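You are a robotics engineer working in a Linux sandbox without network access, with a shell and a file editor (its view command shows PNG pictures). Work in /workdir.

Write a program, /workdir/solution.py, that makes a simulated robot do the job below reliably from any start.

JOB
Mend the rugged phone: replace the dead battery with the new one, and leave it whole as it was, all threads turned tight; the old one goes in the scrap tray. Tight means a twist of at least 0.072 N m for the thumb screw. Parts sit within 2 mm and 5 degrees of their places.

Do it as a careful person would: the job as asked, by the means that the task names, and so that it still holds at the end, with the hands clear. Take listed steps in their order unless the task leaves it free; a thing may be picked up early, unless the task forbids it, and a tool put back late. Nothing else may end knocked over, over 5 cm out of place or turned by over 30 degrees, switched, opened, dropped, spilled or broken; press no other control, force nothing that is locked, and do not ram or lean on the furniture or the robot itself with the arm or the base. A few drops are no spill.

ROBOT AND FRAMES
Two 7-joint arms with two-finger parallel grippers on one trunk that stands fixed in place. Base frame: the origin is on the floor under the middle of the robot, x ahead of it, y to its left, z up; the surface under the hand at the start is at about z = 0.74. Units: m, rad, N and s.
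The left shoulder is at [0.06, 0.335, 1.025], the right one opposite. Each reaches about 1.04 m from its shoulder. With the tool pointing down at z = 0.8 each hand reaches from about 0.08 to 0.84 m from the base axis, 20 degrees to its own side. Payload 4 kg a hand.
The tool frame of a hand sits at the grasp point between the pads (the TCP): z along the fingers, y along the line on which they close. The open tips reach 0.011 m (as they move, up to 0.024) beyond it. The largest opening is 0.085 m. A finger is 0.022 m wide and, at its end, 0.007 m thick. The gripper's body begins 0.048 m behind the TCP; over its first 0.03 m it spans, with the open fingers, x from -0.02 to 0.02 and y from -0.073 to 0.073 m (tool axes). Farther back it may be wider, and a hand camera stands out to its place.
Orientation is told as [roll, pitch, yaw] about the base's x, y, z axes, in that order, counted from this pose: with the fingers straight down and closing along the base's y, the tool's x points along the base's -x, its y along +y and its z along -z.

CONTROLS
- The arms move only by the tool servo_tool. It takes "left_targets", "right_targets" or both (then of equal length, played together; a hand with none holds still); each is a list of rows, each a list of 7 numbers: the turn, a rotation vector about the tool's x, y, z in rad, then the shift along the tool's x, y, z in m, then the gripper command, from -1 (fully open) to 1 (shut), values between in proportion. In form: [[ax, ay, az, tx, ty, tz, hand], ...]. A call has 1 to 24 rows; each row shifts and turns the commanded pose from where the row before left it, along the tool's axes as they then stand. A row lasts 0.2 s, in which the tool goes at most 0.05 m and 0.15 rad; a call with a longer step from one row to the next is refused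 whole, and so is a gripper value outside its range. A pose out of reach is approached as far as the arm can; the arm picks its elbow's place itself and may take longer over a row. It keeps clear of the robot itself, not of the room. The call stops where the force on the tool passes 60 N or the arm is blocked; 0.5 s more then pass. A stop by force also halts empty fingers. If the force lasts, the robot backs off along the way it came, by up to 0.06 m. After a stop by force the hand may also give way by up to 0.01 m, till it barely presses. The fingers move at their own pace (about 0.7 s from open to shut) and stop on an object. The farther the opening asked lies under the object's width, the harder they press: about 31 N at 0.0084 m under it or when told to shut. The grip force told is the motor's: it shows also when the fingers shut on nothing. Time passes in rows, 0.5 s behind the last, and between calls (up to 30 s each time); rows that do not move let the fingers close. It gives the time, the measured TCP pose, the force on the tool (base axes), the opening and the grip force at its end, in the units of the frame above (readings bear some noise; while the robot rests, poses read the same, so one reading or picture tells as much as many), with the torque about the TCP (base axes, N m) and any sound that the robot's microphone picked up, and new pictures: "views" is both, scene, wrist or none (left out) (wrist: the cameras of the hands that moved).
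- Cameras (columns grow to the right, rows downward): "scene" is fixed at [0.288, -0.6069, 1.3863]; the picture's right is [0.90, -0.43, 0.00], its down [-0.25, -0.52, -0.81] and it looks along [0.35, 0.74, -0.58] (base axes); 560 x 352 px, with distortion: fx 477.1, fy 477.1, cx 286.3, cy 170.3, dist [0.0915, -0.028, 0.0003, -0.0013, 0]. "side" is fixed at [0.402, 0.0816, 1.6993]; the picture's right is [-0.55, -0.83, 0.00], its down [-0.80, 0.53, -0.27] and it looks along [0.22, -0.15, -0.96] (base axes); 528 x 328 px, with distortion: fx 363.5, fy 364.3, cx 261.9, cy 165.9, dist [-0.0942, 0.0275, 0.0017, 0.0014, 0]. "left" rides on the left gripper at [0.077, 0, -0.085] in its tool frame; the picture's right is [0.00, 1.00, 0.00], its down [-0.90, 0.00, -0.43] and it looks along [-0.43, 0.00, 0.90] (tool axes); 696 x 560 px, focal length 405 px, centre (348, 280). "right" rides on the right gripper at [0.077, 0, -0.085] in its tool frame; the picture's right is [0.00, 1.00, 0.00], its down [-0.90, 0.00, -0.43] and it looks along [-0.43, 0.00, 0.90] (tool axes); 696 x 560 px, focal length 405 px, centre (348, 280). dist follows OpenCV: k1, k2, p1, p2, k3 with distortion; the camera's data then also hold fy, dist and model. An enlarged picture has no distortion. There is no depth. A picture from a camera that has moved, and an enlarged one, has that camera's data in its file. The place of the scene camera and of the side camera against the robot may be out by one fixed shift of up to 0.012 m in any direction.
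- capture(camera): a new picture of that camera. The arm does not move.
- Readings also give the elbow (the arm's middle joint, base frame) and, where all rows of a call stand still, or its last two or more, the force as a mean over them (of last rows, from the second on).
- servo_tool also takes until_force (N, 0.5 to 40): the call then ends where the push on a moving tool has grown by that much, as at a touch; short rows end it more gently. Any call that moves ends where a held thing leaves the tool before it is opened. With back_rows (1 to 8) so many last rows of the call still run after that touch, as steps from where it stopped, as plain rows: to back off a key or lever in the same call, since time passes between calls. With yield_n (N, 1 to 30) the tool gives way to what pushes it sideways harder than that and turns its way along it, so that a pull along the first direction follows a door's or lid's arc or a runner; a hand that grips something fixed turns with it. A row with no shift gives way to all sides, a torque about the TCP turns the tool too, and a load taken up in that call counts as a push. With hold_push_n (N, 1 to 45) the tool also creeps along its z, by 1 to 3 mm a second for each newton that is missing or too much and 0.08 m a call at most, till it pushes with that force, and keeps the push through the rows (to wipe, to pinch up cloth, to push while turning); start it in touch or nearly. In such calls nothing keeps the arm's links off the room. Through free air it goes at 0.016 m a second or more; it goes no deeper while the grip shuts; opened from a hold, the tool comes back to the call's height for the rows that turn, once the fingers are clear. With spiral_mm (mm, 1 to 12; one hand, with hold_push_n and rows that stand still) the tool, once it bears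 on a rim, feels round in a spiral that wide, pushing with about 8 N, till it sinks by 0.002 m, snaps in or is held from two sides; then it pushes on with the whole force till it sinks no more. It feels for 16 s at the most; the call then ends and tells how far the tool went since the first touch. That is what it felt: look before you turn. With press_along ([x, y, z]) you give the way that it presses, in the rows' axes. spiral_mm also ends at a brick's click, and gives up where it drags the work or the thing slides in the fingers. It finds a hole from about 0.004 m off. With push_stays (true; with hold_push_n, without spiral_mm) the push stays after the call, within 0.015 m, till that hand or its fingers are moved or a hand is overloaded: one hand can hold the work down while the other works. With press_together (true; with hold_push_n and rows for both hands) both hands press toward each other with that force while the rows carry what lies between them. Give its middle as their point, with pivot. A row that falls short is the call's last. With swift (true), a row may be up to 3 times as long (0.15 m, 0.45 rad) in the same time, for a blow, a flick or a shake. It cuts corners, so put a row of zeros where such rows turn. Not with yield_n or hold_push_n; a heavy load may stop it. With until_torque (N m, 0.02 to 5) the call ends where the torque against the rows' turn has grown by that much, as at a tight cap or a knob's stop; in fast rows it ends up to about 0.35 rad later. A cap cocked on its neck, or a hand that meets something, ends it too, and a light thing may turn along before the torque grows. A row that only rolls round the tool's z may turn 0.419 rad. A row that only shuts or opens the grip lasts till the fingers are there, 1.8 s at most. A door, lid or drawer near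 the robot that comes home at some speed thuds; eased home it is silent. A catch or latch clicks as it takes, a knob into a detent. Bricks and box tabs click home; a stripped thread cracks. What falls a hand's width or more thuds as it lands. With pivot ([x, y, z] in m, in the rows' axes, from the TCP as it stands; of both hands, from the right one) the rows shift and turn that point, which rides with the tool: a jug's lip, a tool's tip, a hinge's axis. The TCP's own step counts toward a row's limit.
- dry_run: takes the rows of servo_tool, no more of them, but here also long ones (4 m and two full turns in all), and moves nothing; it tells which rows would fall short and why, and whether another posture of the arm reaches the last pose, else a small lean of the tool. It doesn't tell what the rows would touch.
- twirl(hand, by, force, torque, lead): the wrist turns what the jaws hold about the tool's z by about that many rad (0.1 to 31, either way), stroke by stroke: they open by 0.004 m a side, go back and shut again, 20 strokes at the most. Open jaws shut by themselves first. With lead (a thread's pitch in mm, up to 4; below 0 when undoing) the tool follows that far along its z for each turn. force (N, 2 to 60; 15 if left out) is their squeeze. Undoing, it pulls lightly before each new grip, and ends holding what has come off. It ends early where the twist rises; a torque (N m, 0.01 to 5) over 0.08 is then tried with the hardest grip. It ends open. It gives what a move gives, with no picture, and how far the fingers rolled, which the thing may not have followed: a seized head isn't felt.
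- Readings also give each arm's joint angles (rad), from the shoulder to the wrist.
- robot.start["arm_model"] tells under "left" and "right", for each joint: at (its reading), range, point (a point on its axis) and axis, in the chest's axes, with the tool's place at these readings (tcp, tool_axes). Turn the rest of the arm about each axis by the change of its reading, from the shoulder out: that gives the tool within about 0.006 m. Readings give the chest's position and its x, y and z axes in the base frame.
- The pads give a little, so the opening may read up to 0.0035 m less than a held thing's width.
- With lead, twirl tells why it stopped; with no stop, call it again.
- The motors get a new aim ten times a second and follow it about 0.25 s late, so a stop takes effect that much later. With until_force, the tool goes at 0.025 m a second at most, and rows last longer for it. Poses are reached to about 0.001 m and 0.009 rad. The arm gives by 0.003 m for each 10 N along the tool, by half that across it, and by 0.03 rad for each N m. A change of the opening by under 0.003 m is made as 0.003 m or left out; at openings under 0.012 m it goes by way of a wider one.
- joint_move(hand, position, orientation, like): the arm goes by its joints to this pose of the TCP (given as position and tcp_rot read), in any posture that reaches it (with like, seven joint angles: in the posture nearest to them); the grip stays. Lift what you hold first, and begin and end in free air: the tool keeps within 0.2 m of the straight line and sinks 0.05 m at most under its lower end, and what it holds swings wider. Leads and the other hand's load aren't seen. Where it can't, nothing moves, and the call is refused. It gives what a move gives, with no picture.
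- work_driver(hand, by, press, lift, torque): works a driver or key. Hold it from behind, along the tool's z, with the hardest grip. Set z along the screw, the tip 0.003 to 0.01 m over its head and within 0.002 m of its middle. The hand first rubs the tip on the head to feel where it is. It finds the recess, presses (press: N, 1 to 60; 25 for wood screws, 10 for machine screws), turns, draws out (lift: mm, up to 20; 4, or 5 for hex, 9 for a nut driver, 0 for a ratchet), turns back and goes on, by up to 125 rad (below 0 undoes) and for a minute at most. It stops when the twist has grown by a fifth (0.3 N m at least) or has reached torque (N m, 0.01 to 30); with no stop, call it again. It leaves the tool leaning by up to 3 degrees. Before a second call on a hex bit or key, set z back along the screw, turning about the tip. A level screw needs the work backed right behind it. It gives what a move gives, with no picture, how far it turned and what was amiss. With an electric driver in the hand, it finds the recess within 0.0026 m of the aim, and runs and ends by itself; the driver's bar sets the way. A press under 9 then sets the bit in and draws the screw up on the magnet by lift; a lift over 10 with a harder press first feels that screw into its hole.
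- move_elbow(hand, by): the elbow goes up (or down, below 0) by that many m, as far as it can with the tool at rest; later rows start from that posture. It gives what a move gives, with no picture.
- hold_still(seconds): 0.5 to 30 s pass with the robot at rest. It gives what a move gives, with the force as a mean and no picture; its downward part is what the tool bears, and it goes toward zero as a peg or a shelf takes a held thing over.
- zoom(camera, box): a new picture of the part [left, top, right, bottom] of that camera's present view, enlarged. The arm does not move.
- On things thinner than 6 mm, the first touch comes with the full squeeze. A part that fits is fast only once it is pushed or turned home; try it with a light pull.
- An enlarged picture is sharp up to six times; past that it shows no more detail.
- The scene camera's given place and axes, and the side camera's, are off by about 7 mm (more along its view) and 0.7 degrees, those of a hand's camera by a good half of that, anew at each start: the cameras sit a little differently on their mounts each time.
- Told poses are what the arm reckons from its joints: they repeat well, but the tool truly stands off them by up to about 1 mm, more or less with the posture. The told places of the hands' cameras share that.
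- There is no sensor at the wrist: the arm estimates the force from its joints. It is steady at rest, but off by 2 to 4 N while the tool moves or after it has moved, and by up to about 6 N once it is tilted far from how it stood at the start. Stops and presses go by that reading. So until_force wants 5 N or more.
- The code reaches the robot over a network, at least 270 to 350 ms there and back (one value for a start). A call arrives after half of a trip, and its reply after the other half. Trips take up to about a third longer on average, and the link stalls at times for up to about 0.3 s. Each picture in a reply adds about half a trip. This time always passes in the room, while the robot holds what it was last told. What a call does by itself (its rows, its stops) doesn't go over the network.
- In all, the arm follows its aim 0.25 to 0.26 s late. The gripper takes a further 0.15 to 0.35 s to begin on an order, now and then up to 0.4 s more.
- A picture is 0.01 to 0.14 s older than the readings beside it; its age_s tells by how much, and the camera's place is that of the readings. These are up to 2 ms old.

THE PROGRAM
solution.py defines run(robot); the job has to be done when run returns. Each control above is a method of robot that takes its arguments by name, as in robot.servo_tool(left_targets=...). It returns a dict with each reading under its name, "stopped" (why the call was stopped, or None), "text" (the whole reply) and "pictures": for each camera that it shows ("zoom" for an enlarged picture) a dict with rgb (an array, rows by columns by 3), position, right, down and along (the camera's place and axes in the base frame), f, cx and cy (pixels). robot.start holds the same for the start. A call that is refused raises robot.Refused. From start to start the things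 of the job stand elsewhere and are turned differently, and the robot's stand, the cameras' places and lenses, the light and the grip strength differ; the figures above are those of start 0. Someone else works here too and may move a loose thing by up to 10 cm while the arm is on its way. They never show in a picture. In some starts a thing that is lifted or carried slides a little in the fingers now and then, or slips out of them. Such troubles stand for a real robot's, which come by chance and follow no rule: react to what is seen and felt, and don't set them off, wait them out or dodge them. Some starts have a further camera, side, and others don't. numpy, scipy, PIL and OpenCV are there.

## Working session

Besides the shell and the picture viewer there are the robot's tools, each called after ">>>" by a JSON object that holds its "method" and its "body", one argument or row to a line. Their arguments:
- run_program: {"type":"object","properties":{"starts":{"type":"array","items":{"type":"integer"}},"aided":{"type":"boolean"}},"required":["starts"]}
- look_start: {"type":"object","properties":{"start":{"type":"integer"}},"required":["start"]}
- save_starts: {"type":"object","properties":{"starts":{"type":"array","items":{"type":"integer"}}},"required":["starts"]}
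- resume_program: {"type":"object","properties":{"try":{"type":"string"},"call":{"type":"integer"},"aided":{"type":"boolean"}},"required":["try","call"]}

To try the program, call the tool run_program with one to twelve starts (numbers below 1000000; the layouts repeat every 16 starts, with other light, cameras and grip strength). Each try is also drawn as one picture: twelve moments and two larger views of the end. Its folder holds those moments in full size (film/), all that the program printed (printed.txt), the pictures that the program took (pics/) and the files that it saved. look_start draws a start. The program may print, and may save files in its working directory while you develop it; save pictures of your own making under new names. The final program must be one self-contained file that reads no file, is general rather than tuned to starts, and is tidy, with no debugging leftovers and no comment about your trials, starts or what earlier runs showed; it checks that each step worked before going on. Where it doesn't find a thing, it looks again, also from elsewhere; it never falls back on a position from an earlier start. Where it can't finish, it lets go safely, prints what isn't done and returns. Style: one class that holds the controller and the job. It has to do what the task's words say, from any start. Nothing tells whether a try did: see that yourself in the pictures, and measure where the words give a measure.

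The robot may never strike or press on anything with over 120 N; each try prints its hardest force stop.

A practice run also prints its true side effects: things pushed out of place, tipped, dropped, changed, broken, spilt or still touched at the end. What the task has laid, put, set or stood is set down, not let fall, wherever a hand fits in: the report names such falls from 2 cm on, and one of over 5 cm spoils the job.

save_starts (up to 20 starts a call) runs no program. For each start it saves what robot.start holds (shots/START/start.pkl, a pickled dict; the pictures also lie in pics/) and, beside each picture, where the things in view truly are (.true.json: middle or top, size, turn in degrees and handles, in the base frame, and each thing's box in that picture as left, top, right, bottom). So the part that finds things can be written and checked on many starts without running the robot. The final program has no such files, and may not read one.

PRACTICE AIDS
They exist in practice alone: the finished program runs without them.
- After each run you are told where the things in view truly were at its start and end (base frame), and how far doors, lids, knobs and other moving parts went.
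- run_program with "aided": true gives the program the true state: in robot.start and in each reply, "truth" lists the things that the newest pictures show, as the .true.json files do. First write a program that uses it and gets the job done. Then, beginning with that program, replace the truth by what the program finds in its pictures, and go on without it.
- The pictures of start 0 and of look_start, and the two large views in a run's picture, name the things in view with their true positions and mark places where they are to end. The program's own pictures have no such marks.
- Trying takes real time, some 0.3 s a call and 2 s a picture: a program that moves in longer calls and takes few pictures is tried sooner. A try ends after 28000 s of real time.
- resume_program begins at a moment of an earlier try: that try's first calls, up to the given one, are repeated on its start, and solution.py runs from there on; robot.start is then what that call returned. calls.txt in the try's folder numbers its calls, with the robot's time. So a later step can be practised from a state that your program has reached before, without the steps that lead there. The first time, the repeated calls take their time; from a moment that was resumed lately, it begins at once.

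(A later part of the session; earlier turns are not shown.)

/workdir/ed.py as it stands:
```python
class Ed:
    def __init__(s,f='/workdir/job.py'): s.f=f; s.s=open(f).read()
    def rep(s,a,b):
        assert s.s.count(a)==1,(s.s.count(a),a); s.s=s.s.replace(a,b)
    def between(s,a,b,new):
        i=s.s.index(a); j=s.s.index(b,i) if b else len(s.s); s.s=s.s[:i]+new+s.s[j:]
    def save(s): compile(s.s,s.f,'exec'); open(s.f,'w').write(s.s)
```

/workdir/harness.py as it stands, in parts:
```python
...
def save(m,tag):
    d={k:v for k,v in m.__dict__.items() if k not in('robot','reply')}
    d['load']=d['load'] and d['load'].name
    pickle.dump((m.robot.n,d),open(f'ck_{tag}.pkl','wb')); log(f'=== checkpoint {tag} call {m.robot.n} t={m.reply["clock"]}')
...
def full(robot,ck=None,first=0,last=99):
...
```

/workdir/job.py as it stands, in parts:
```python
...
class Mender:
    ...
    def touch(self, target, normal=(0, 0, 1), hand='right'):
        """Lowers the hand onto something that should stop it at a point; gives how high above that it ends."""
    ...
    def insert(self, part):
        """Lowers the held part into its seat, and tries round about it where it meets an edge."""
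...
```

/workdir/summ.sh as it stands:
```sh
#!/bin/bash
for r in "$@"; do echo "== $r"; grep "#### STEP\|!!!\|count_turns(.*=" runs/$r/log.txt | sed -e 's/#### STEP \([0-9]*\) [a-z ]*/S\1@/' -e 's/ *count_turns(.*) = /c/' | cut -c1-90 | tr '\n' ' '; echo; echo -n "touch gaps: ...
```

```bash
cd /workdir && awk '/#### STEP 7 /,/#### STEP 9 /' runs/039_start27/log.txt | grep -v "spot(\|match(\|capture\|^  >" | sed -e 's/ Tz=[-0-9.]*//' | cut -c1-200
```

```text
#### STEP 7 put in the new battery 521.6
      [172] r10  t=527.4 p=[0.6761, -0.2557, 0.959] e=[ 0.4 -0.3 -0.2] r=[-0.002, 0.0, -0.309] F=[-0.3, -0.7, 1.7] w=0.0852 g=0.0   
    recognise(view, new battery, (0.7387,-0.2758,0.7513)y0.2t0.0, 0.2000) = (0.7665,-0.2729,0.7520)y-32.5t0.0 cpu3.1
      [174] r8  t=533.7 p=[0.7646, -0.2765, 0.817] e=[ 1.   1.  -0.1] r=[0.003, 0.002, -2.136] F=[-0.5, 0.0, 1.4] w=0.0852 g=0.0   
    measure(new battery, (0.7665,-0.2729,0.7520)y-32.5t0.0) = (0.7674,-0.2730,0.7520)y-32.4t0.0
    seek(new battery, [ 0.7387 -0.2758     nan]) = (0.7674,-0.2730,0.7520)y-32.4t0.0
    find(new battery) = (0.7674,-0.2730,0.7520)y-32.4t0.0
      [176] r10  t=536.9 p=[0.7168, -0.0766, 0.8349] e=[-0.1 -0.4  0.1] r=[0.002, 0.006, -1.565] F=[-1.4, -1.7, 0.6] w=0.0852 g=0.1   
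    measure_phone(-1.5708) = view
      [178] r8  t=539.9 p=[0.7656, -0.2774, 0.8172] e=[1.1 0.1 0.1] r=[0.004, 0.0, -2.133] F=[-1.0, -0.6, 1.8] w=0.0852 g=0.1   
    measure(new battery, (0.7674,-0.2730,0.7520)y-32.4t0.0) = (0.7673,-0.2734,0.7520)y-32.4t0.0
    find(new battery) = (0.7673,-0.2734,0.7520)y-32.4t0.0
      [180] r6  t=542.6 p=[0.7674, -0.274, 0.7937] e=[ 0.4 -0.2 -0.2] r=[0.003, 0.021, -2.133] F=[0.0, -0.5, 3.3] w=0.0632 g=0.0   
      [181] r5 {'until_force': 8} t=544.4 p=[0.7674, -0.273, 0.7769] e=[ 0.4  0.8 -0.2] r=[0.003, 0.021, -2.133] F=[-1.0, -1.8, 2.7] w=0.0632 g=0.0   
      [182] r13 {'until_force': 6} t=547.9 p=[0.7674, -0.2732, 0.7624] e=[0.3 0.5 8.3] r=[0.002, 0.019, -2.133] F=[-0.7, -1.0, 2.8] w=0.0636 g=0.2  row 13 (right hand): FORCE; the commanded pose now l
    touch([ 0.7673 -0.2734  0.7391], [ 0. -0.  1.]) = -0.0007
      [183] r4  t=549.4 p=[0.7667, -0.2735, 0.7665] e=[-0.2  0.6 -0.4] r=[0.003, 0.021, -2.133] F=[-0.1, -0.5, 1.4] w=0.0632 g=0.1   
      [184] r1  t=550.8 p=[0.7668, -0.2735, 0.7667] e=[-0.1  0.6 -0.2] r=[0.005, 0.021, -2.133] F=[-0.5, -0.3, 1.1] w=0.054 g=35.0   
    load_offset() = 0.0002
      [186] r6  t=553.2 p=[0.767, -0.2736, 0.7748] e=[ 0.1  0.5 -0.1] r=[0.005, 0.021, -2.133] F=[-0.5, -0.7, -0.1] w=0.054 g=35.1   
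    take(new battery, (0.7673,-0.2734,0.7520)y-32.4t0.0, -1.5708) = True
      [187] r11  t=555.3 p=[0.7195, -0.103, 0.8128] e=[  8.8 -33.    0. ] r=[0.011, 0.017, -1.66] F=[-0.7, 0.1, -0.1] w=0.0452 g=0.1  row 8 (right hand): the held thing left the tool; the commanded po
!!! Trouble: the new battery slipped out of the fingers.
      [188] r1  t=556.7 p=[0.7198, -0.1028, 0.8126] e=[ 0.3  0.2 -0.2] r=[0.011, 0.018, -1.656] F=[-0.5, -0.4, 2.0] w=0.0532 g=0.0   
      [189] r5  t=558.5 p=[0.7195, -0.1027, 0.8251] e=[0.  0.3 0.3] r=[0.011, 0.018, -1.656] F=[1.3, 0.6, 1.0] w=0.0532 g=0.0   
      [190] r9  t=561.5 p=[0.6538, -0.0985, 0.959] e=[ 0.1  0.1 -0.3] r=[-0.002, 0.003, -0.061] F=[-1.5, -3.2, 1.3] w=0.0852 g=0.0   
    recognise(view, new battery, (0.7198,-0.1026,0.7513)y0.2t0.0, 0.2000) = (0.7233,-0.1539,0.7546)y-6.6t10.3 cpu3.7
      [192] r7  t=568.1 p=[0.7226, -0.1594, 0.8193] e=[-0.1 -0.2 -0.3] r=[0.0, 0.0, -1.686] F=[-0.6, -0.5, 2.4] w=0.0852 g=0.1   
    measure(new battery, (0.7233,-0.1539,0.7546)y-6.6t10.3) = (0.7233,-0.1544,0.7545)y-6.8t10.3
    seek(new battery, [ 0.7198 -0.1026     nan]) = (0.7233,-0.1544,0.7545)y-6.8t10.3
    find(new battery) = (0.7233,-0.1544,0.7545)y-6.8t10.3
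      [194] r7  t=570.9 p=[0.7166, -0.0761, 0.8352] e=[-0.3  0.2  0.4] r=[0.002, 0.004, -1.572] F=[-1.0, -1.7, 0.2] w=0.0852 g=0.0   
    measure_phone(-1.5708) = view
      [196] r5  t=573.2 p=[0.7229, -0.1598, 0.8194] e=[ 0.3 -0.1 -0. ] r=[0.0, 0.0, -1.688] F=[0.4, -3.3, 1.9] w=0.0852 g=0.0   
    measure(new battery, (0.7233,-0.1544,0.7545)y-6.8t10.3) = (0.7231,-0.1547,0.7544)y-6.7t10.3
    find(new battery) = (0.7231,-0.1547,0.7544)y-6.7t10.3
      [198] r9  t=576.6 p=[0.6945, -0.2611, 0.919] e=[ 0.6  0.2 -0.3] r=[0.0, -0.003, -0.312] F=[0.7, 0.3, 0.6] w=0.0852 g=0.0   
    free_spots(view, [ 0.7387 -0.2758  0.7443], 0.1700, 0.7443, [0.0700, 0.0700], blu) = [[ 0.7407 -0.2758  0.7443], [ 0.8007 -0.3018  0.7443], [ 0.7387 -0.2158  0.7443]] cpu0.2
      [200] r7  t=579.9 p=[0.7222, -0.1599, 0.8196] e=[-0.2  0.2  0.2] r=[0.002, 0.002, -1.689] F=[-0.7, -1.4, 2.7] w=0.0852 g=0.2   
    measure(new battery, (0.7231,-0.1547,0.7544)y-6.7t10.3) = (0.7230,-0.1544,0.7545)y-6.7t10.3
    find(new battery) = (0.7230,-0.1544,0.7545)y-6.7t10.3
      [202] r6  t=582.4 p=[0.7227, -0.1582, 0.8128] e=[-0.4  0.6 -0.4] r=[-0.021, 0.174, -1.69] F=[0.1, -0.9, 1.6] w=0.0632 g=0.1   
      [203] r8 {'until_force': 8} t=584.8 p=[0.7231, -0.1591, 0.7787] e=[ 0.  -0.2 -0.3] r=[-0.021, 0.174, -1.69] F=[0.1, -0.9, 1.9] w=0.0632 g=0.1   
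      [204] r13 {'until_force': 6} t=588.2 p=[0.7249, -0.1551, 0.7598] e=[ 1.9 -0.3  3.5] r=[-0.012, 0.175, -1.691] F=[0.5, -1.4, 7.4] w=0.0636 g=1.6   
    touch([ 0.723  -0.1521  0.7415], [ 0.0004 -0.1781  0.984 ]) = -0.0055
      [205] r8  t=590.6 p=[0.7238, -0.1573, 0.7702] e=[ 0.8 -0.1  0.6] r=[-0.023, 0.18, -1.69] F=[-0.1, -0.5, -0.6] w=0.0632 g=0.0   
      [206] r1  t=592.2 p=[0.7229, -0.1576, 0.7698] e=[-0.1 -0.4  0.2] r=[-0.023, 0.18, -1.69] F=[-0.7, -0.8, 1.5] w=0.054 g=35.1   
    load_offset() = 0.0002
      [208] r6  t=594.8 p=[0.7232, -0.157, 0.7777] e=[0.2 0.2 0.1] r=[-0.023, 0.18, -1.69] F=[-1.0, -1.1, 0.9] w=0.054 g=34.9   
      [209] r5  t=596.6 p=[0.723, -0.1573, 0.8128] e=[ 0.  -0.2  0.4] r=[-0.023, 0.18, -1.69] F=[-1.2, -2.2, 1.0] w=0.054 g=35.2   
      [210] r3  t=598.0 p=[0.7231, -0.1529, 0.813] e=[ 0.1 -0.1  0.2] r=[-0.005, 0.0, -1.69] F=[-0.7, -1.0, 1.3] w=0.054 g=35.2   
    take(new battery, (0.7230,-0.1544,0.7545)y-6.7t10.3, -1.5708, 0) = True
      [211] r7  t=600.2 p=[0.7407, -0.2765, 0.8127] e=[ 0.  -0.5 -0.1] r=[0.0, 0.0, -1.567] F=[0.5, -1.5, 1.3] w=0.054 g=35.7   
      [212] r2  t=601.4 p=[0.7406, -0.2756, 0.7803] e=[-0.1  0.4 -0.6] r=[-0.001, 0.0, -1.567] F=[0.1, -0.2, 0.4] w=0.054 g=35.1   
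      [213] r13 {'until_force': 6} t=604.5 p=[0.7412, -0.2755, 0.7665] e=[0.5 0.5 8.6] r=[0.0, 0.0, -1.565] F=[-0.9, -0.6, 3.9] w=0.054 g=35.2  row 12 (right hand): FORCE; the commanded pose now lies 
    touch([ 0.7407 -0.276   0.7429]) = -0.0004
      [214] r1  t=605.9 p=[0.7411, -0.2755, 0.7664] e=[ 0.4  0.5 -0.1] r=[0.0, 0.0, -1.565] F=[-1.1, -0.5, 3.2] w=0.0624 g=0.1   
      [215] r5  t=607.6 p=[0.7407, -0.2757, 0.7781] e=[ 0.   0.3 -0.4] r=[0.0, 0.0, -1.567] F=[-0.9, -0.1, 0.9] w=0.0624 g=0.0   
      [216] r7  t=609.8 p=[0.7419, -0.2808, 0.8162] e=[ 0.7 -0.   0.4] r=[0.0, 0.0, -1.565] F=[0.0, -1.2, 2.2] w=0.0852 g=0.0   
    measure(new battery, (0.7412,-0.2753,0.7509)y0.3t0.0) = (0.7410,-0.2751,0.7509)y0.3t0.0
    find(new battery) = (0.7410,-0.2751,0.7509)y0.3t0.0
      [218] r6  t=612.5 p=[0.7406, -0.2748, 0.7927] e=[-0.5  0.3 -1. ] r=[-0.001, 0.0, -1.565] F=[0.0, -0.6, 2.3] w=0.0632 g=0.0   
      [219] r5 {'until_force': 8} t=614.2 p=[0.7407, -0.275, 0.7757] e=[-0.4 -0.   0. ] r=[-0.001, 0.0, -1.565] F=[-0.5, -0.6, 3.1] w=0.0632 g=0.1   
      [220] r13 {'until_force': 6} t=617.4 p=[0.7411, -0.2751, 0.7621] e=[ 0.  -0.1  9.4] r=[0.0, 0.0, -1.567] F=[-0.8, -2.5, 4.0] w=0.0632 g=0.1  row 12 (right hand): FORCE; the commanded pose now li
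    touch([ 0.741  -0.2751  0.7377], [0. 0. 1.]) = 0.0004
      [221] r4  t=619.0 p=[0.7416, -0.2748, 0.767] e=[0.6 0.2 0.4] r=[0.0, 0.0, -1.567] F=[0.6, -1.2, 1.0] w=0.0632 g=0.1   
      [222] r1  t=620.4 p=[0.7416, -0.2748, 0.7668] e=[0.6 0.2 0.2] r=[-0.001, 0.0, -1.565] F=[0.8, -1.2, 0.1] w=0.054 g=35.2   
    load_offset() = 0.0001
      [224] r6  t=622.8 p=[0.7413, -0.2748, 0.7739] e=[ 0.3  0.2 -0.7] r=[0.0, 0.0, -1.565] F=[-0.6, -2.0, 1.4] w=0.054 g=34.8   
    take(new battery, (0.7410,-0.2751,0.7509)y0.3t0.0, -1.5708) = True
      [225] r11  t=625.9 p=[0.7103, -0.0695, 0.8131] e=[-0.6  0.1  0.3] r=[-0.001, 0.0, -1.565] F=[-0.4, -0.9, 0.3] w=0.054 g=35.2   
      [226] r6  t=627.8 p=[0.7108, -0.0695, 0.7942] e=[-0.2  0.1 -0.5] r=[-0.001, 0.0, -1.565] F=[0.5, 0.2, 2.1] w=0.054 g=34.7   
    load_offset() = -0.0000
      [228] r14 {'until_force': 6} t=630.2 p=[0.7116, -0.0691, 0.7925] e=[ 0.6  0.4 21.8] r=[-0.001, 0.0, -1.565] F=[0.2, -2.3, 2.9] w=0.054 g=35.1  row 5 (right hand): FORCE; the commanded pose now l
      [229] r13 {'until_force': 6} t=631.9 p=[0.7114, -0.0689, 0.7924] e=[ 0.4  0.7 21.7] r=[-0.002, 0.005, -1.565] F=[-0.4, -2.3, 3.2] w=0.054 g=35.4  row 4 (right hand): FORCE; the commanded pose no
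    touch([ 0.711  -0.0696  0.7557]) = 0.0127
      [230] r2  t=633.0 p=[0.7109, -0.0708, 0.7944] e=[-0.1 -0.5 -0.3] r=[0.0, 0.005, -1.565] F=[-0.2, -0.2, 1.7] w=0.054 g=35.6   
      [231] r14 {'until_force': 6} t=636.3 p=[0.7115, -0.0703, 0.7797] e=[ 0.6 -0.   9. ] r=[-0.002, 0.003, -1.565] F=[-0.9, -1.5, 4.4] w=0.054 g=35.2  row 12 (right hand): FORCE; the commanded pose n
    touch([ 0.711  -0.0702  0.7557]) = -0.0000
      [232] r1  t=638.2 p=[0.7115, -0.0703, 0.7797] e=[ 0.5 -0.1 -0. ] r=[0.0, 0.003, -1.565] F=[-1.0, -1.6, 3.6] w=0.0624 g=0.0   
      [233] r5  t=640.0 p=[0.7114, -0.0703, 0.7919] e=[ 0.4 -0.1  0.2] r=[0.0, 0.005, -1.565] F=[-0.6, -0.4, 2.6] w=0.0624 g=0.1   
      [234] r6  t=641.9 p=[0.7119, -0.0755, 0.8287] e=[ 0.4  0.3 -0.4] r=[0.0, 0.003, -1.565] F=[-0.8, 0.0, 2.5] w=0.0852 g=0.0   
    measure(new battery, (0.7115,-0.0705,0.7641)y0.3t0.2) = (0.7113,-0.0701,0.7641)y0.1t0.2
    find(new battery) = (0.7113,-0.0701,0.7641)y0.1t0.2
=== checkpoint 7 call 235 t=641.9
#### STEP 8 put in the connector 641.9
      [236] r7  t=645.4 p=[0.7139, -0.0699, 0.8342] e=[ 0.3 -0.1 -0.5] r=[-0.002, 0.0, 3.14] F=[-0.5, -2.0, 0.1] w=0.0852 g=0.0   
    measure_phone(-3.1416) = view
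      [238] r9  t=648.5 p=[0.7367, -0.3411, 0.819] e=[-0.3  0.2 -0.3] r=[-0.002, 0.0, 3.141] F=[0.5, -0.7, 2.3] w=0.0852 g=0.0   
    measure(connector, (0.7424,-0.3413,0.7543)y-0.3t0.5) = (0.7423,-0.3414,0.7543)y-0.4t0.5
    find(connector) = (0.7423,-0.3414,0.7543)y-0.4t0.5
      [240] r6  t=651.0 p=[0.74, -0.3417, 0.8002] e=[ 0.1 -0.3 -0.2] r=[-0.002, 0.099, 3.131] F=[1.3, 0.1, 2.3] w=0.024 g=0.1   
      [241] r4 {'until_force': 8} t=652.6 p=[0.7398, -0.3415, 0.7859] e=[-0.1  0.   0.1] r=[-0.002, 0.099, 3.131] F=[0.1, -0.8, 2.3] w=0.024 g=0.0   
      [242] r14 {'until_force': 6} t=656.0 p=[0.7393, -0.3415, 0.769] e=[-0.6  0.   7.1] r=[-0.002, 0.099, 3.131] F=[-0.8, -2.4, 3.3] w=0.024 g=0.4  row 13 (right hand): FORCE; the commanded pose now 
    touch([ 0.7423 -0.3414  0.747 ], [ 0. -0.  1.]) = -0.0019
      [243] r4  t=657.6 p=[0.7394, -0.3417, 0.7729] e=[ 0.4 -0.3 -0.2] r=[-0.002, 0.101, 3.131] F=[-0.2, -2.0, 1.6] w=0.024 g=0.1   
      [244] r1  t=659.0 p=[0.7393, -0.3418, 0.7727] e=[ 0.3 -0.4 -0.4] r=[-0.002, 0.099, 3.131] F=[-0.1, -2.3, 1.4] w=0.0152 g=33.4   
    load_offset() = 0.0003
      [246] r6  t=661.5 p=[0.7394, -0.3414, 0.7816] e=[0.4 0.  0.5] r=[-0.002, 0.101, 3.131] F=[1.1, -1.1, 0.5] w=0.0152 g=34.0   
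    take(connector, (0.7423,-0.3414,0.7543)y-0.4t0.5, -3.1416) = True
      [247] r12  t=664.7 p=[0.7443, -0.0696, 0.8126] e=[-0.5 -0.3 -0.1] r=[0.0, 0.099, -3.137] F=[-0.2, -1.3, 1.9] w=0.0148 g=33.2   
      [248] r6  t=666.7 p=[0.745, -0.0695, 0.7953] e=[ 0.2 -0.1 -0.3] r=[0.0, 0.099, -3.137] F=[0.0, -1.8, 3.5] w=0.0148 g=33.8   
    load_offset() = -0.0000
      [250] r9 {'until_force': 6} t=669.3 p=[0.7453, -0.0693, 0.7919] e=[ 0.5  0.1 11.3] r=[0.0, 0.098, -3.137] F=[0.8, -0.2, 3.2] w=0.0148 g=33.8  row 7 (right hand): FORCE; the commanded pose now li
      [251] r7 {'until_force': 6} t=671.1 p=[0.7454, -0.0694, 0.7919] e=[ 0.6 -0.  11.3] r=[0.0, 0.099, -3.136] F=[0.0, -0.5, 3.3] w=0.0148 g=33.6  row 5 (right hand): FORCE; the commanded pose now li
    touch([ 0.7472 -0.0694  0.7657]) = 0.0023
      [252] r2  t=672.3 p=[0.7449, -0.07, 0.7949] e=[ 0.1 -0.  -0.7] r=[0.002, 0.099, -3.136] F=[-1.1, -0.7, 2.8] w=0.0148 g=33.5   
      [253] r9 {'until_force': 6} t=674.5 p=[0.7451, -0.0695, 0.7919] e=[ 0.3  0.5 11.3] r=[0.0, 0.098, -3.137] F=[-0.8, 0.1, 2.1] w=0.0148 g=33.4  row 7 (right hand): FORCE; the commanded pose now li
      [254] r7 {'until_force': 6} t=676.1 p=[0.745, -0.0695, 0.7919] e=[ 0.2  0.5 11.3] r=[0.0, 0.098, -3.137] F=[0.3, -0.8, 2.6] w=0.0148 g=33.5  row 4 (right hand): FORCE; the commanded pose now lie
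    touch([ 0.7472 -0.07    0.7657]) = 0.0023
      [255] r2  t=677.3 p=[0.7442, -0.0689, 0.7951] e=[-0.6 -0.1 -0.5] r=[0.0, 0.1, -3.137] F=[0.6, 0.2, 0.9] w=0.0148 g=33.5   
      [256] r9 {'until_force': 6} t=679.4 p=[0.745, -0.0688, 0.7917] e=[ 0.2 -0.1 11.1] r=[0.0, 0.1, -3.137] F=[1.3, -1.1, 2.7] w=0.0148 g=33.7  row 6 (right hand): FORCE; the commanded pose now lies 
      [257] r7 {'until_force': 6} t=681.0 p=[0.7449, -0.0687, 0.7917] e=[ 0.1  0.  11.1] r=[0.0, 0.098, -3.136] F=[1.0, -1.6, 3.2] w=0.0148 g=33.6  row 4 (right hand): FORCE; the commanded pose now li
    touch([ 0.7472 -0.0687  0.7657]) = 0.0021
      [258] r15 {'until_force': 32} t=684.9 p=[0.745, -0.069, 0.7904] e=[ 0.2 -0.3 25.7] r=[-0.002, 0.106, -3.138] F=[-1.8, -1.6, 3.4] w=0.0148 g=33.6  row 15 (right hand): FORCE; the commanded pose n
      [259] r2  t=686.1 p=[0.745, -0.069, 0.7904] e=[ 0.2 -0.3 -0. ] r=[-0.002, 0.106, -3.138] F=[-1.7, -1.5, 3.3] w=0.0148 g=33.3   
      [260] r1  t=687.5 p=[0.7456, -0.0684, 0.7892] e=[ 0.8  0.3 -1.2] r=[-0.002, 0.106, -3.138] F=[0.2, -1.3, 1.8] w=0.0228 g=0.1   
      [261] r5  t=689.3 p=[0.7453, -0.0689, 0.8017] e=[ 0.5 -0.2 -0.7] r=[-0.002, 0.106, -3.138] F=[1.3, -1.9, 0.2] w=0.0228 g=0.1   
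      [262] r6  t=691.4 p=[0.7182, -0.0788, 0.8346] e=[ 0.6 -0.5 -0.5] r=[-0.002, 0.011, -3.138] F=[1.2, -2.4, 1.6] w=0.0852 g=0.1   
    measure(connector, (0.7469,-0.0690,0.7701)y0.2t0.4) = (0.7466,-0.0691,0.7701)y0.2t0.4
    find(connector) = (0.7466,-0.0691,0.7701)y0.2t0.4
=== checkpoint 8 call 263 t=691.4
#### STEP 9 put in the bracket 691.4
```

```bash
cd /workdir && awk '/#### STEP 5 /,/#### STEP 6 /' runs/039_start27/log.txt | grep -v "spot(\|match(\|^  >" | sed -e 's/ Tz=[-0-9.]*//' | cut -c1-200; echo; awk '/#### STEP 7 /,/#### STEP 8 /' runs/039_start31/log.txt | grep -v "spot(\|match(\|capture\|^      " | cut -c1-200
```

```text
#### STEP 5 take off the connector 428.8
      [126] r16  t=434.9 p=[0.694, -0.2617, 0.9188] e=[ 0.1 -0.4 -0.5] r=[0.005, -0.005, -0.316] F=[0.7, -0.2, 2.6] w=0.0852 g=0.1   
      [127] capture
    free_spots(view, [ 0.7387 -0.2758  0.7443], 0.1700, 0.7443, [0.0700, 0.0700], blu) = [[ 0.7407 -0.3418  0.7443], [ 0.8007 -0.3458  0.7443], [ 0.7187 -0.2058  0.7443]] cpu0.1
      [128] r10  t=439.6 p=[0.7172, -0.0788, 0.834] e=[-0.8  0.1 -0.3] r=[0.0, 0.002, 3.142] F=[-0.9, -2.0, 1.1] w=0.0852 g=0.1   
      [129] capture
    measure(connector, (0.7471,-0.0697,0.7693)y-0.2t0.0) = (0.7465,-0.0694,0.7693)y0.4t0.0
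    find(connector) = (0.7465,-0.0694,0.7693)y0.4t0.0
      [130] r4  t=442.2 p=[0.7438, -0.0695, 0.801] e=[-0.3 -0.   0.2] r=[-0.002, 0.101, -3.131] F=[-1.6, -0.6, 2.8] w=0.024 g=0.1   
      [131] r14 {'until_force': 6} t=445.2 p=[0.7442, -0.069, 0.7891] e=[ 0.   0.5 12.2] r=[-0.002, 0.101, -3.131] F=[-0.6, -0.5, 4.0] w=0.024 g=0.1  row 11 (right hand): FORCE; the commanded pose now
      [132] r7 {'until_force': 6} t=446.9 p=[0.7437, -0.0692, 0.7891] e=[-0.5  0.2 12.3] r=[-0.002, 0.101, -3.131] F=[0.1, 0.0, 4.0] w=0.024 g=0.0  row 4 (right hand): FORCE; the commanded pose now li
    touch([ 0.7465 -0.0694  0.762 ], [0. 0. 1.]) = 0.0032
      [133] r2  t=448.1 p=[0.7445, -0.0695, 0.7892] e=[ 0.4 -0.1 -1. ] r=[0.0, 0.101, -3.131] F=[0.2, 0.5, 1.8] w=0.024 g=0.0   
      [134] r1  t=449.5 p=[0.744, -0.0693, 0.7894] e=[-0.1  0.1 -0.8] r=[-0.002, 0.103, -3.131] F=[0.0, 0.1, 1.8] w=0.0148 g=33.5   
      [135] capture
    load_offset() = 0.0002
      [136] r6  t=451.9 p=[0.7443, -0.0689, 0.7975] e=[ 0.2  0.5 -0.7] r=[-0.002, 0.103, -3.131] F=[0.4, -1.5, 1.6] w=0.0148 g=34.2   ['heard: pop']
    take(connector, (0.7465,-0.0694,0.7693)y0.4t0.0, -3.1416, 0) = True
      [137] r12  t=455.2 p=[0.7388, -0.3421, 0.8119] e=[ 0.4 -0.3 -0.7] r=[-0.004, 0.105, -3.138] F=[-0.2, -1.3, 2.0] w=0.0148 g=33.6   
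      [138] r2  t=456.3 p=[0.7386, -0.342, 0.7853] e=[ 0.2 -0.2 -1.1] r=[-0.004, 0.105, -3.138] F=[-0.1, -0.9, 2.1] w=0.0148 g=33.1   
      [139] r13 {'until_force': 6} t=459.2 p=[0.739, -0.3418, 0.7744] e=[ 0.6  0.  11. ] r=[-0.004, 0.105, -3.138] F=[-1.1, -0.3, 4.6] w=0.0148 g=33.7  row 10 (right hand): FORCE; the commanded pose n
      [140] r7 {'until_force': 6} t=460.8 p=[0.7388, -0.3419, 0.7744] e=[ 0.4 -0.1 10.9] r=[-0.004, 0.107, -3.138] F=[0.6, -0.3, 3.7] w=0.0148 g=32.5  row 4 (right hand): FORCE; the commanded pose now
    touch([ 0.7408 -0.3418  0.7485]) = 0.0020
      [141] r1  t=462.2 p=[0.739, -0.3414, 0.7737] e=[ 0.6  0.4 -0.7] r=[-0.004, 0.107, 3.137] F=[-0.5, -0.3, 1.3] w=0.0228 g=0.2   
      [142] r5  t=464.0 p=[0.7393, -0.3421, 0.7864] e=[ 0.9 -0.3  0. ] r=[-0.004, 0.107, 3.137] F=[0.9, -1.4, 1.1] w=0.0228 g=0.0   
      [143] r6  t=466.0 p=[0.7363, -0.3417, 0.8193] e=[0.4 0.1 0.1] r=[-0.004, 0.005, -3.134] F=[-0.2, -2.0, 3.0] w=0.0852 g=0.0   
      [144] capture
    measure(connector, (0.7412,-0.3418,0.7543)y0.2t0.5) = (0.7424,-0.3413,0.7543)y-0.3t0.5
    find(connector) = (0.7424,-0.3413,0.7543)y-0.3t0.5
=== checkpoint 5 call 144 t=466.0
#### STEP 6 scrap the dead battery 466.0

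#### STEP 7 put in the new battery 518.1
  >install(new battery)
  >find(new battery)
  >seek(new battery, [ 0.6859 -0.177      nan])
  >free_phone()
    recognise(view, new battery, (0.6859,-0.1770,0.7511)y0.3t0.0, 0.2000) = (0.6645,-0.1767,0.7509)y-1.8t0.0 cpu3.3
  >measure(new battery, (0.6645,-0.1767,0.7509)y-1.8t0.0)
    measure(new battery, (0.6645,-0.1767,0.7509)y-1.8t0.0) = (0.6646,-0.1767,0.7509)y-1.7t0.0
    seek(new battery, [ 0.6859 -0.177      nan]) = (0.6646,-0.1767,0.7509)y-1.7t0.0
    find(new battery) = (0.6646,-0.1767,0.7509)y-1.7t0.0
  >measure_phone(-1.5708)
    measure_phone(-1.5708) = view
  >fetch(new battery)
  >find(new battery)
  >measure(new battery, (0.6646,-0.1767,0.7509)y-1.7t0.0)
    measure(new battery, (0.6646,-0.1767,0.7509)y-1.7t0.0) = (0.6647,-0.1764,0.7509)y-1.7t0.0
    find(new battery) = (0.6647,-0.1764,0.7509)y-1.7t0.0
  >take(new battery, (0.6647,-0.1764,0.7509)y-1.7t0.0, -1.5708)
    touch([ 0.6647 -0.1764  0.7377], [ 0. -0.  1.]) = 0.0074
    take(new battery, (0.6647,-0.1764,0.7509)y-1.7t0.0, -1.5708) = False
  >find(new battery)
  >measure(new battery, (0.6647,-0.1764,0.7509)y-1.7t0.0)
    measure(new battery, (0.6647,-0.1764,0.7509)y-1.7t0.0) = (0.6646,-0.1768,0.7509)y-1.7t0.0
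    find(new battery) = (0.6646,-0.1768,0.7509)y-1.7t0.0
  >choose_spots(new battery)
    free_spots(view, [ 0.6859 -0.177   0.7441], 0.1700, 0.7441, [0.0700, 0.0700], blu) = [[ 0.6859 -0.109   0.7441], [ 0.6319 -0.237   0.7441], [ 0.5399 -0.211   0.7441]] cpu0.1
  >shift(new battery)
  >find(new battery)
  >measure(new battery, (0.6646,-0.1768,0.7509)y-1.7t0.0)
    measure(new battery, (0.6646,-0.1768,0.7509)y-1.7t0.0) = (0.6645,-0.1765,0.7509)y-1.8t0.0
    find(new battery) = (0.6645,-0.1765,0.7509)y-1.8t0.0
  >take(new battery, (0.6645,-0.1765,0.7509)y-1.8t0.0, -1.5708, 0)
    touch([ 0.6645 -0.1765  0.7377], [ 0. -0.  1.]) = 0.0073
    take(new battery, (0.6645,-0.1765,0.7509)y-1.8t0.0, -1.5708, 0) = False
  >find(new battery)
  >measure(new battery, (0.6645,-0.1765,0.7509)y-1.8t0.0)
    measure(new battery, (0.6645,-0.1765,0.7509)y-1.8t0.0) = (0.6646,-0.1768,0.7509)y-1.7t0.0
    find(new battery) = (0.6646,-0.1768,0.7509)y-1.7t0.0
  >take(new battery, (0.6646,-0.1768,0.7509)y-1.7t0.0, 0.0000, 0)
    touch([ 0.6646 -0.1768  0.7398], [ 0. -0.  1.]) = 0.0004
  >lift(new battery, (0.6646,-0.1767,0.7512)y-1.7t0.0, (0.0000,0.0000,0.0000)y)
  >load_offset()
    load_offset() = -0.0002
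    take(new battery, (0.6646,-0.1768,0.7509)y-1.7t0.0, 0.0000, 0) = True
  >put_down()
    touch([ 0.686  -0.109   0.7437]) = 0.0005
  >release()
  >find(new battery)
  >measure(new battery, (0.6862,-0.1088,0.7516)y0.2t0.3)
    measure(new battery, (0.6862,-0.1088,0.7516)y0.2t0.3) = (0.6863,-0.1084,0.7516)y-0.0t0.3
    find(new battery) = (0.6863,-0.1084,0.7516)y-0.0t0.3
  >take(new battery, (0.6863,-0.1084,0.7516)y-0.0t0.3, -1.5708)
    touch([ 0.6863 -0.1084  0.7385], [ 0. -0.  1.]) = -0.0003
  >lift(new battery, (0.6863,-0.1085,0.7513)y-0.0t0.0, (0.0000,0.0000,0.0000)y)
  >load_offset()
    load_offset() = 0.0002
    take(new battery, (0.6863,-0.1084,0.7516)y-0.0t0.3, -1.5708) = True
  >insert(new battery)
  >load_offset()
    load_offset() = -0.0000
    touch([0.6605 0.029  0.7554]) = 0.0003
  >release()
  >free_phone()
  >find(new battery)
  >measure(new battery, (0.6607,0.0293,0.7643)y0.3t0.3)
    measure(new battery, (0.6607,0.0293,0.7643)y0.3t0.3) = (0.6609,0.0292,0.7643)y0.4t0.3
    find(new battery) = (0.6609,0.0292,0.7643)y0.4t0.3
=== checkpoint 7 call 226 t=623.2
#### STEP 8 put in the connector 623.2
```

```bash
cd /workdir && for r in 039_start16 039_start24 039_start25 039_start27 039_start31 035_start7 035_start2; do echo "== $r"; awk '/#### STEP 3 /,/#### STEP 4 /' runs/$r/log.txt | grep -o "w=0.05[78][0-9]* g=[0-9.]*" | head -1;  awk '/#### STEP 12 /,0' runs/$r/log.txt | grep "w=0.01[56]\|until_torque" | tail -4 | sed -e 's/p=.*F=/F=/' | cut -c1-220; done
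```

```text
== 039_start16
w=0.0579 g=37.3
      [364] r9  t=1027.7 F=[-2.6, -1.7, 0.5] Tz=0.26 w=0.0157 g=20.9   
      [366] r6  t=1037.5 F=[0.5, -1.7, -1.1] Tz=0.13 w=0.0154 g=22.2   
      [368] r5  t=1043.5 F=[-0.3, 0.7, 1.0] Tz=0.2 w=0.0157 g=37.7   
      [369] r4 {'until_torque': 0.1} t=1044.6 F=[0.0, -2.3, 0.4] Tz=0.0 w=0.0154 g=37.5  row 1 (right hand): the torque grew by the amount asked; the commanded pose is now the measured one 
== 039_start24
w=0.0581 g=26.8
      [297] r14  t=815.8 F=[0.4, -0.7, 1.2] Tz=0.16 w=0.0156 g=17.1   
      [304] r6  t=835.6 F=[1.3, 1.2, 0.6] Tz=0.06 w=0.0156 g=17.5   
      [306] r5  t=843.1 F=[2.5, 0.7, 1.8] Tz=-0.01 w=0.0153 g=19.5   
      [307] r4 {'until_torque': 0.1} t=844.3 F=[0.2, -1.0, 0.8] Tz=0.1 w=0.0153 g=20.2  row 2 (right hand): the torque grew by the amount asked; the commanded pose is now the measured one 
== 039_start25
w=0.058 g=43.5
      [312] r8  t=901.9 F=[1.9, 1.1, 0.3] Tz=-0.16 w=0.0152 g=26.5   
      [319] r4  t=919.0 F=[-1.5, 0.1, 1.8] Tz=0.04 w=0.0152 g=24.5   
      [321] r5  t=926.3 F=[0.8, 0.4, 0.7] Tz=-0.02 w=0.0156 g=31.6   
      [322] r4 {'until_torque': 0.1} t=927.3 F=[2.6, 1.5, 1.7] Tz=-0.09 w=0.0156 g=33.1  row 1 (right hand): the torque grew by the amount asked; the commanded pose is now the measured one 
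== 039_start27
w=0.058 g=35.1
      [400] r9  t=1124.0 F=[-0.6, -0.8, 1.5] Tz=-0.07 w=0.0156 g=23.9   
      [402] r3  t=1132.5 F=[-0.4, -1.1, 2.5] Tz=0.09 w=0.0156 g=22.0   
      [404] r5  t=1136.8 F=[-0.6, -2.5, 2.6] Tz=0.07 w=0.0152 g=24.8   
      [405] r4 {'until_torque': 0.1} t=1137.9 F=[1.1, -2.0, 1.3] Tz=0.01 w=0.0152 g=24.9  row 2 (right hand): the torque grew by the amount asked; the commanded pose is now the measured one 
== 039_start31
w=0.0579 g=33.4
      [371] r14  t=1042.8 F=[2.4, -3.1, -0.2] Tz=-0.11 w=0.0153 g=21.0   
      [378] r8  t=1064.6 F=[0.2, 1.5, -0.8] Tz=-0.09 w=0.0153 g=20.1   
      [380] r5  t=1073.3 F=[1.9, 0.2, 2.1] Tz=-0.05 w=0.0156 g=20.6   
      [381] r4 {'until_torque': 0.1} t=1074.7 F=[0.9, -2.9, -0.7] Tz=-0.08 w=0.0153 g=19.8  row 2 (right hand): the torque grew by the amount asked; the commanded pose is now the measured one 
== 035_start7
w=0.0583 g=34.2
      [340] r9  t=913.4 F=[-0.8, -0.4, -0.5] Tz=0.03 w=0.0156 g=18.1   
      [342] r6  t=922.2 F=[1.5, 0.0, -0.5] Tz=0.11 w=0.0152 g=17.9   
      [344] r5  t=928.0 F=[1.5, 0.7, -1.2] Tz=0.16 w=0.0156 g=19.1   
      [345] r4 {'until_torque': 0.1} t=929.4 F=[1.1, -0.3, -0.9] Tz=0.12 w=0.0156 g=19.5  row 2 (right hand): the torque grew by the amount asked; the commanded pose is now the measured one 
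== 035_start2
w=0.058 g=33.1
```

```bash
cd /workdir && python - <<'EOF'
from ed import Ed
e=Ed()
e.rep("if self.touch(stance[:3]) < 0.0022:","if self.touch(stance[:3]) < 0.0022 + 0.0001 * number:")
e.save()
EOF
sed -i 's/#### STEP 3 /#### STEP 4 /; s/#### STEP 11 /#### STEP 12 /' summ.sh
cat > solution.py <<'EOF'
import sys; sys.path.insert(0,'/workdir')
import harness
def run(robot): harness.full(robot)
EOF
```

```text
(no output)
```

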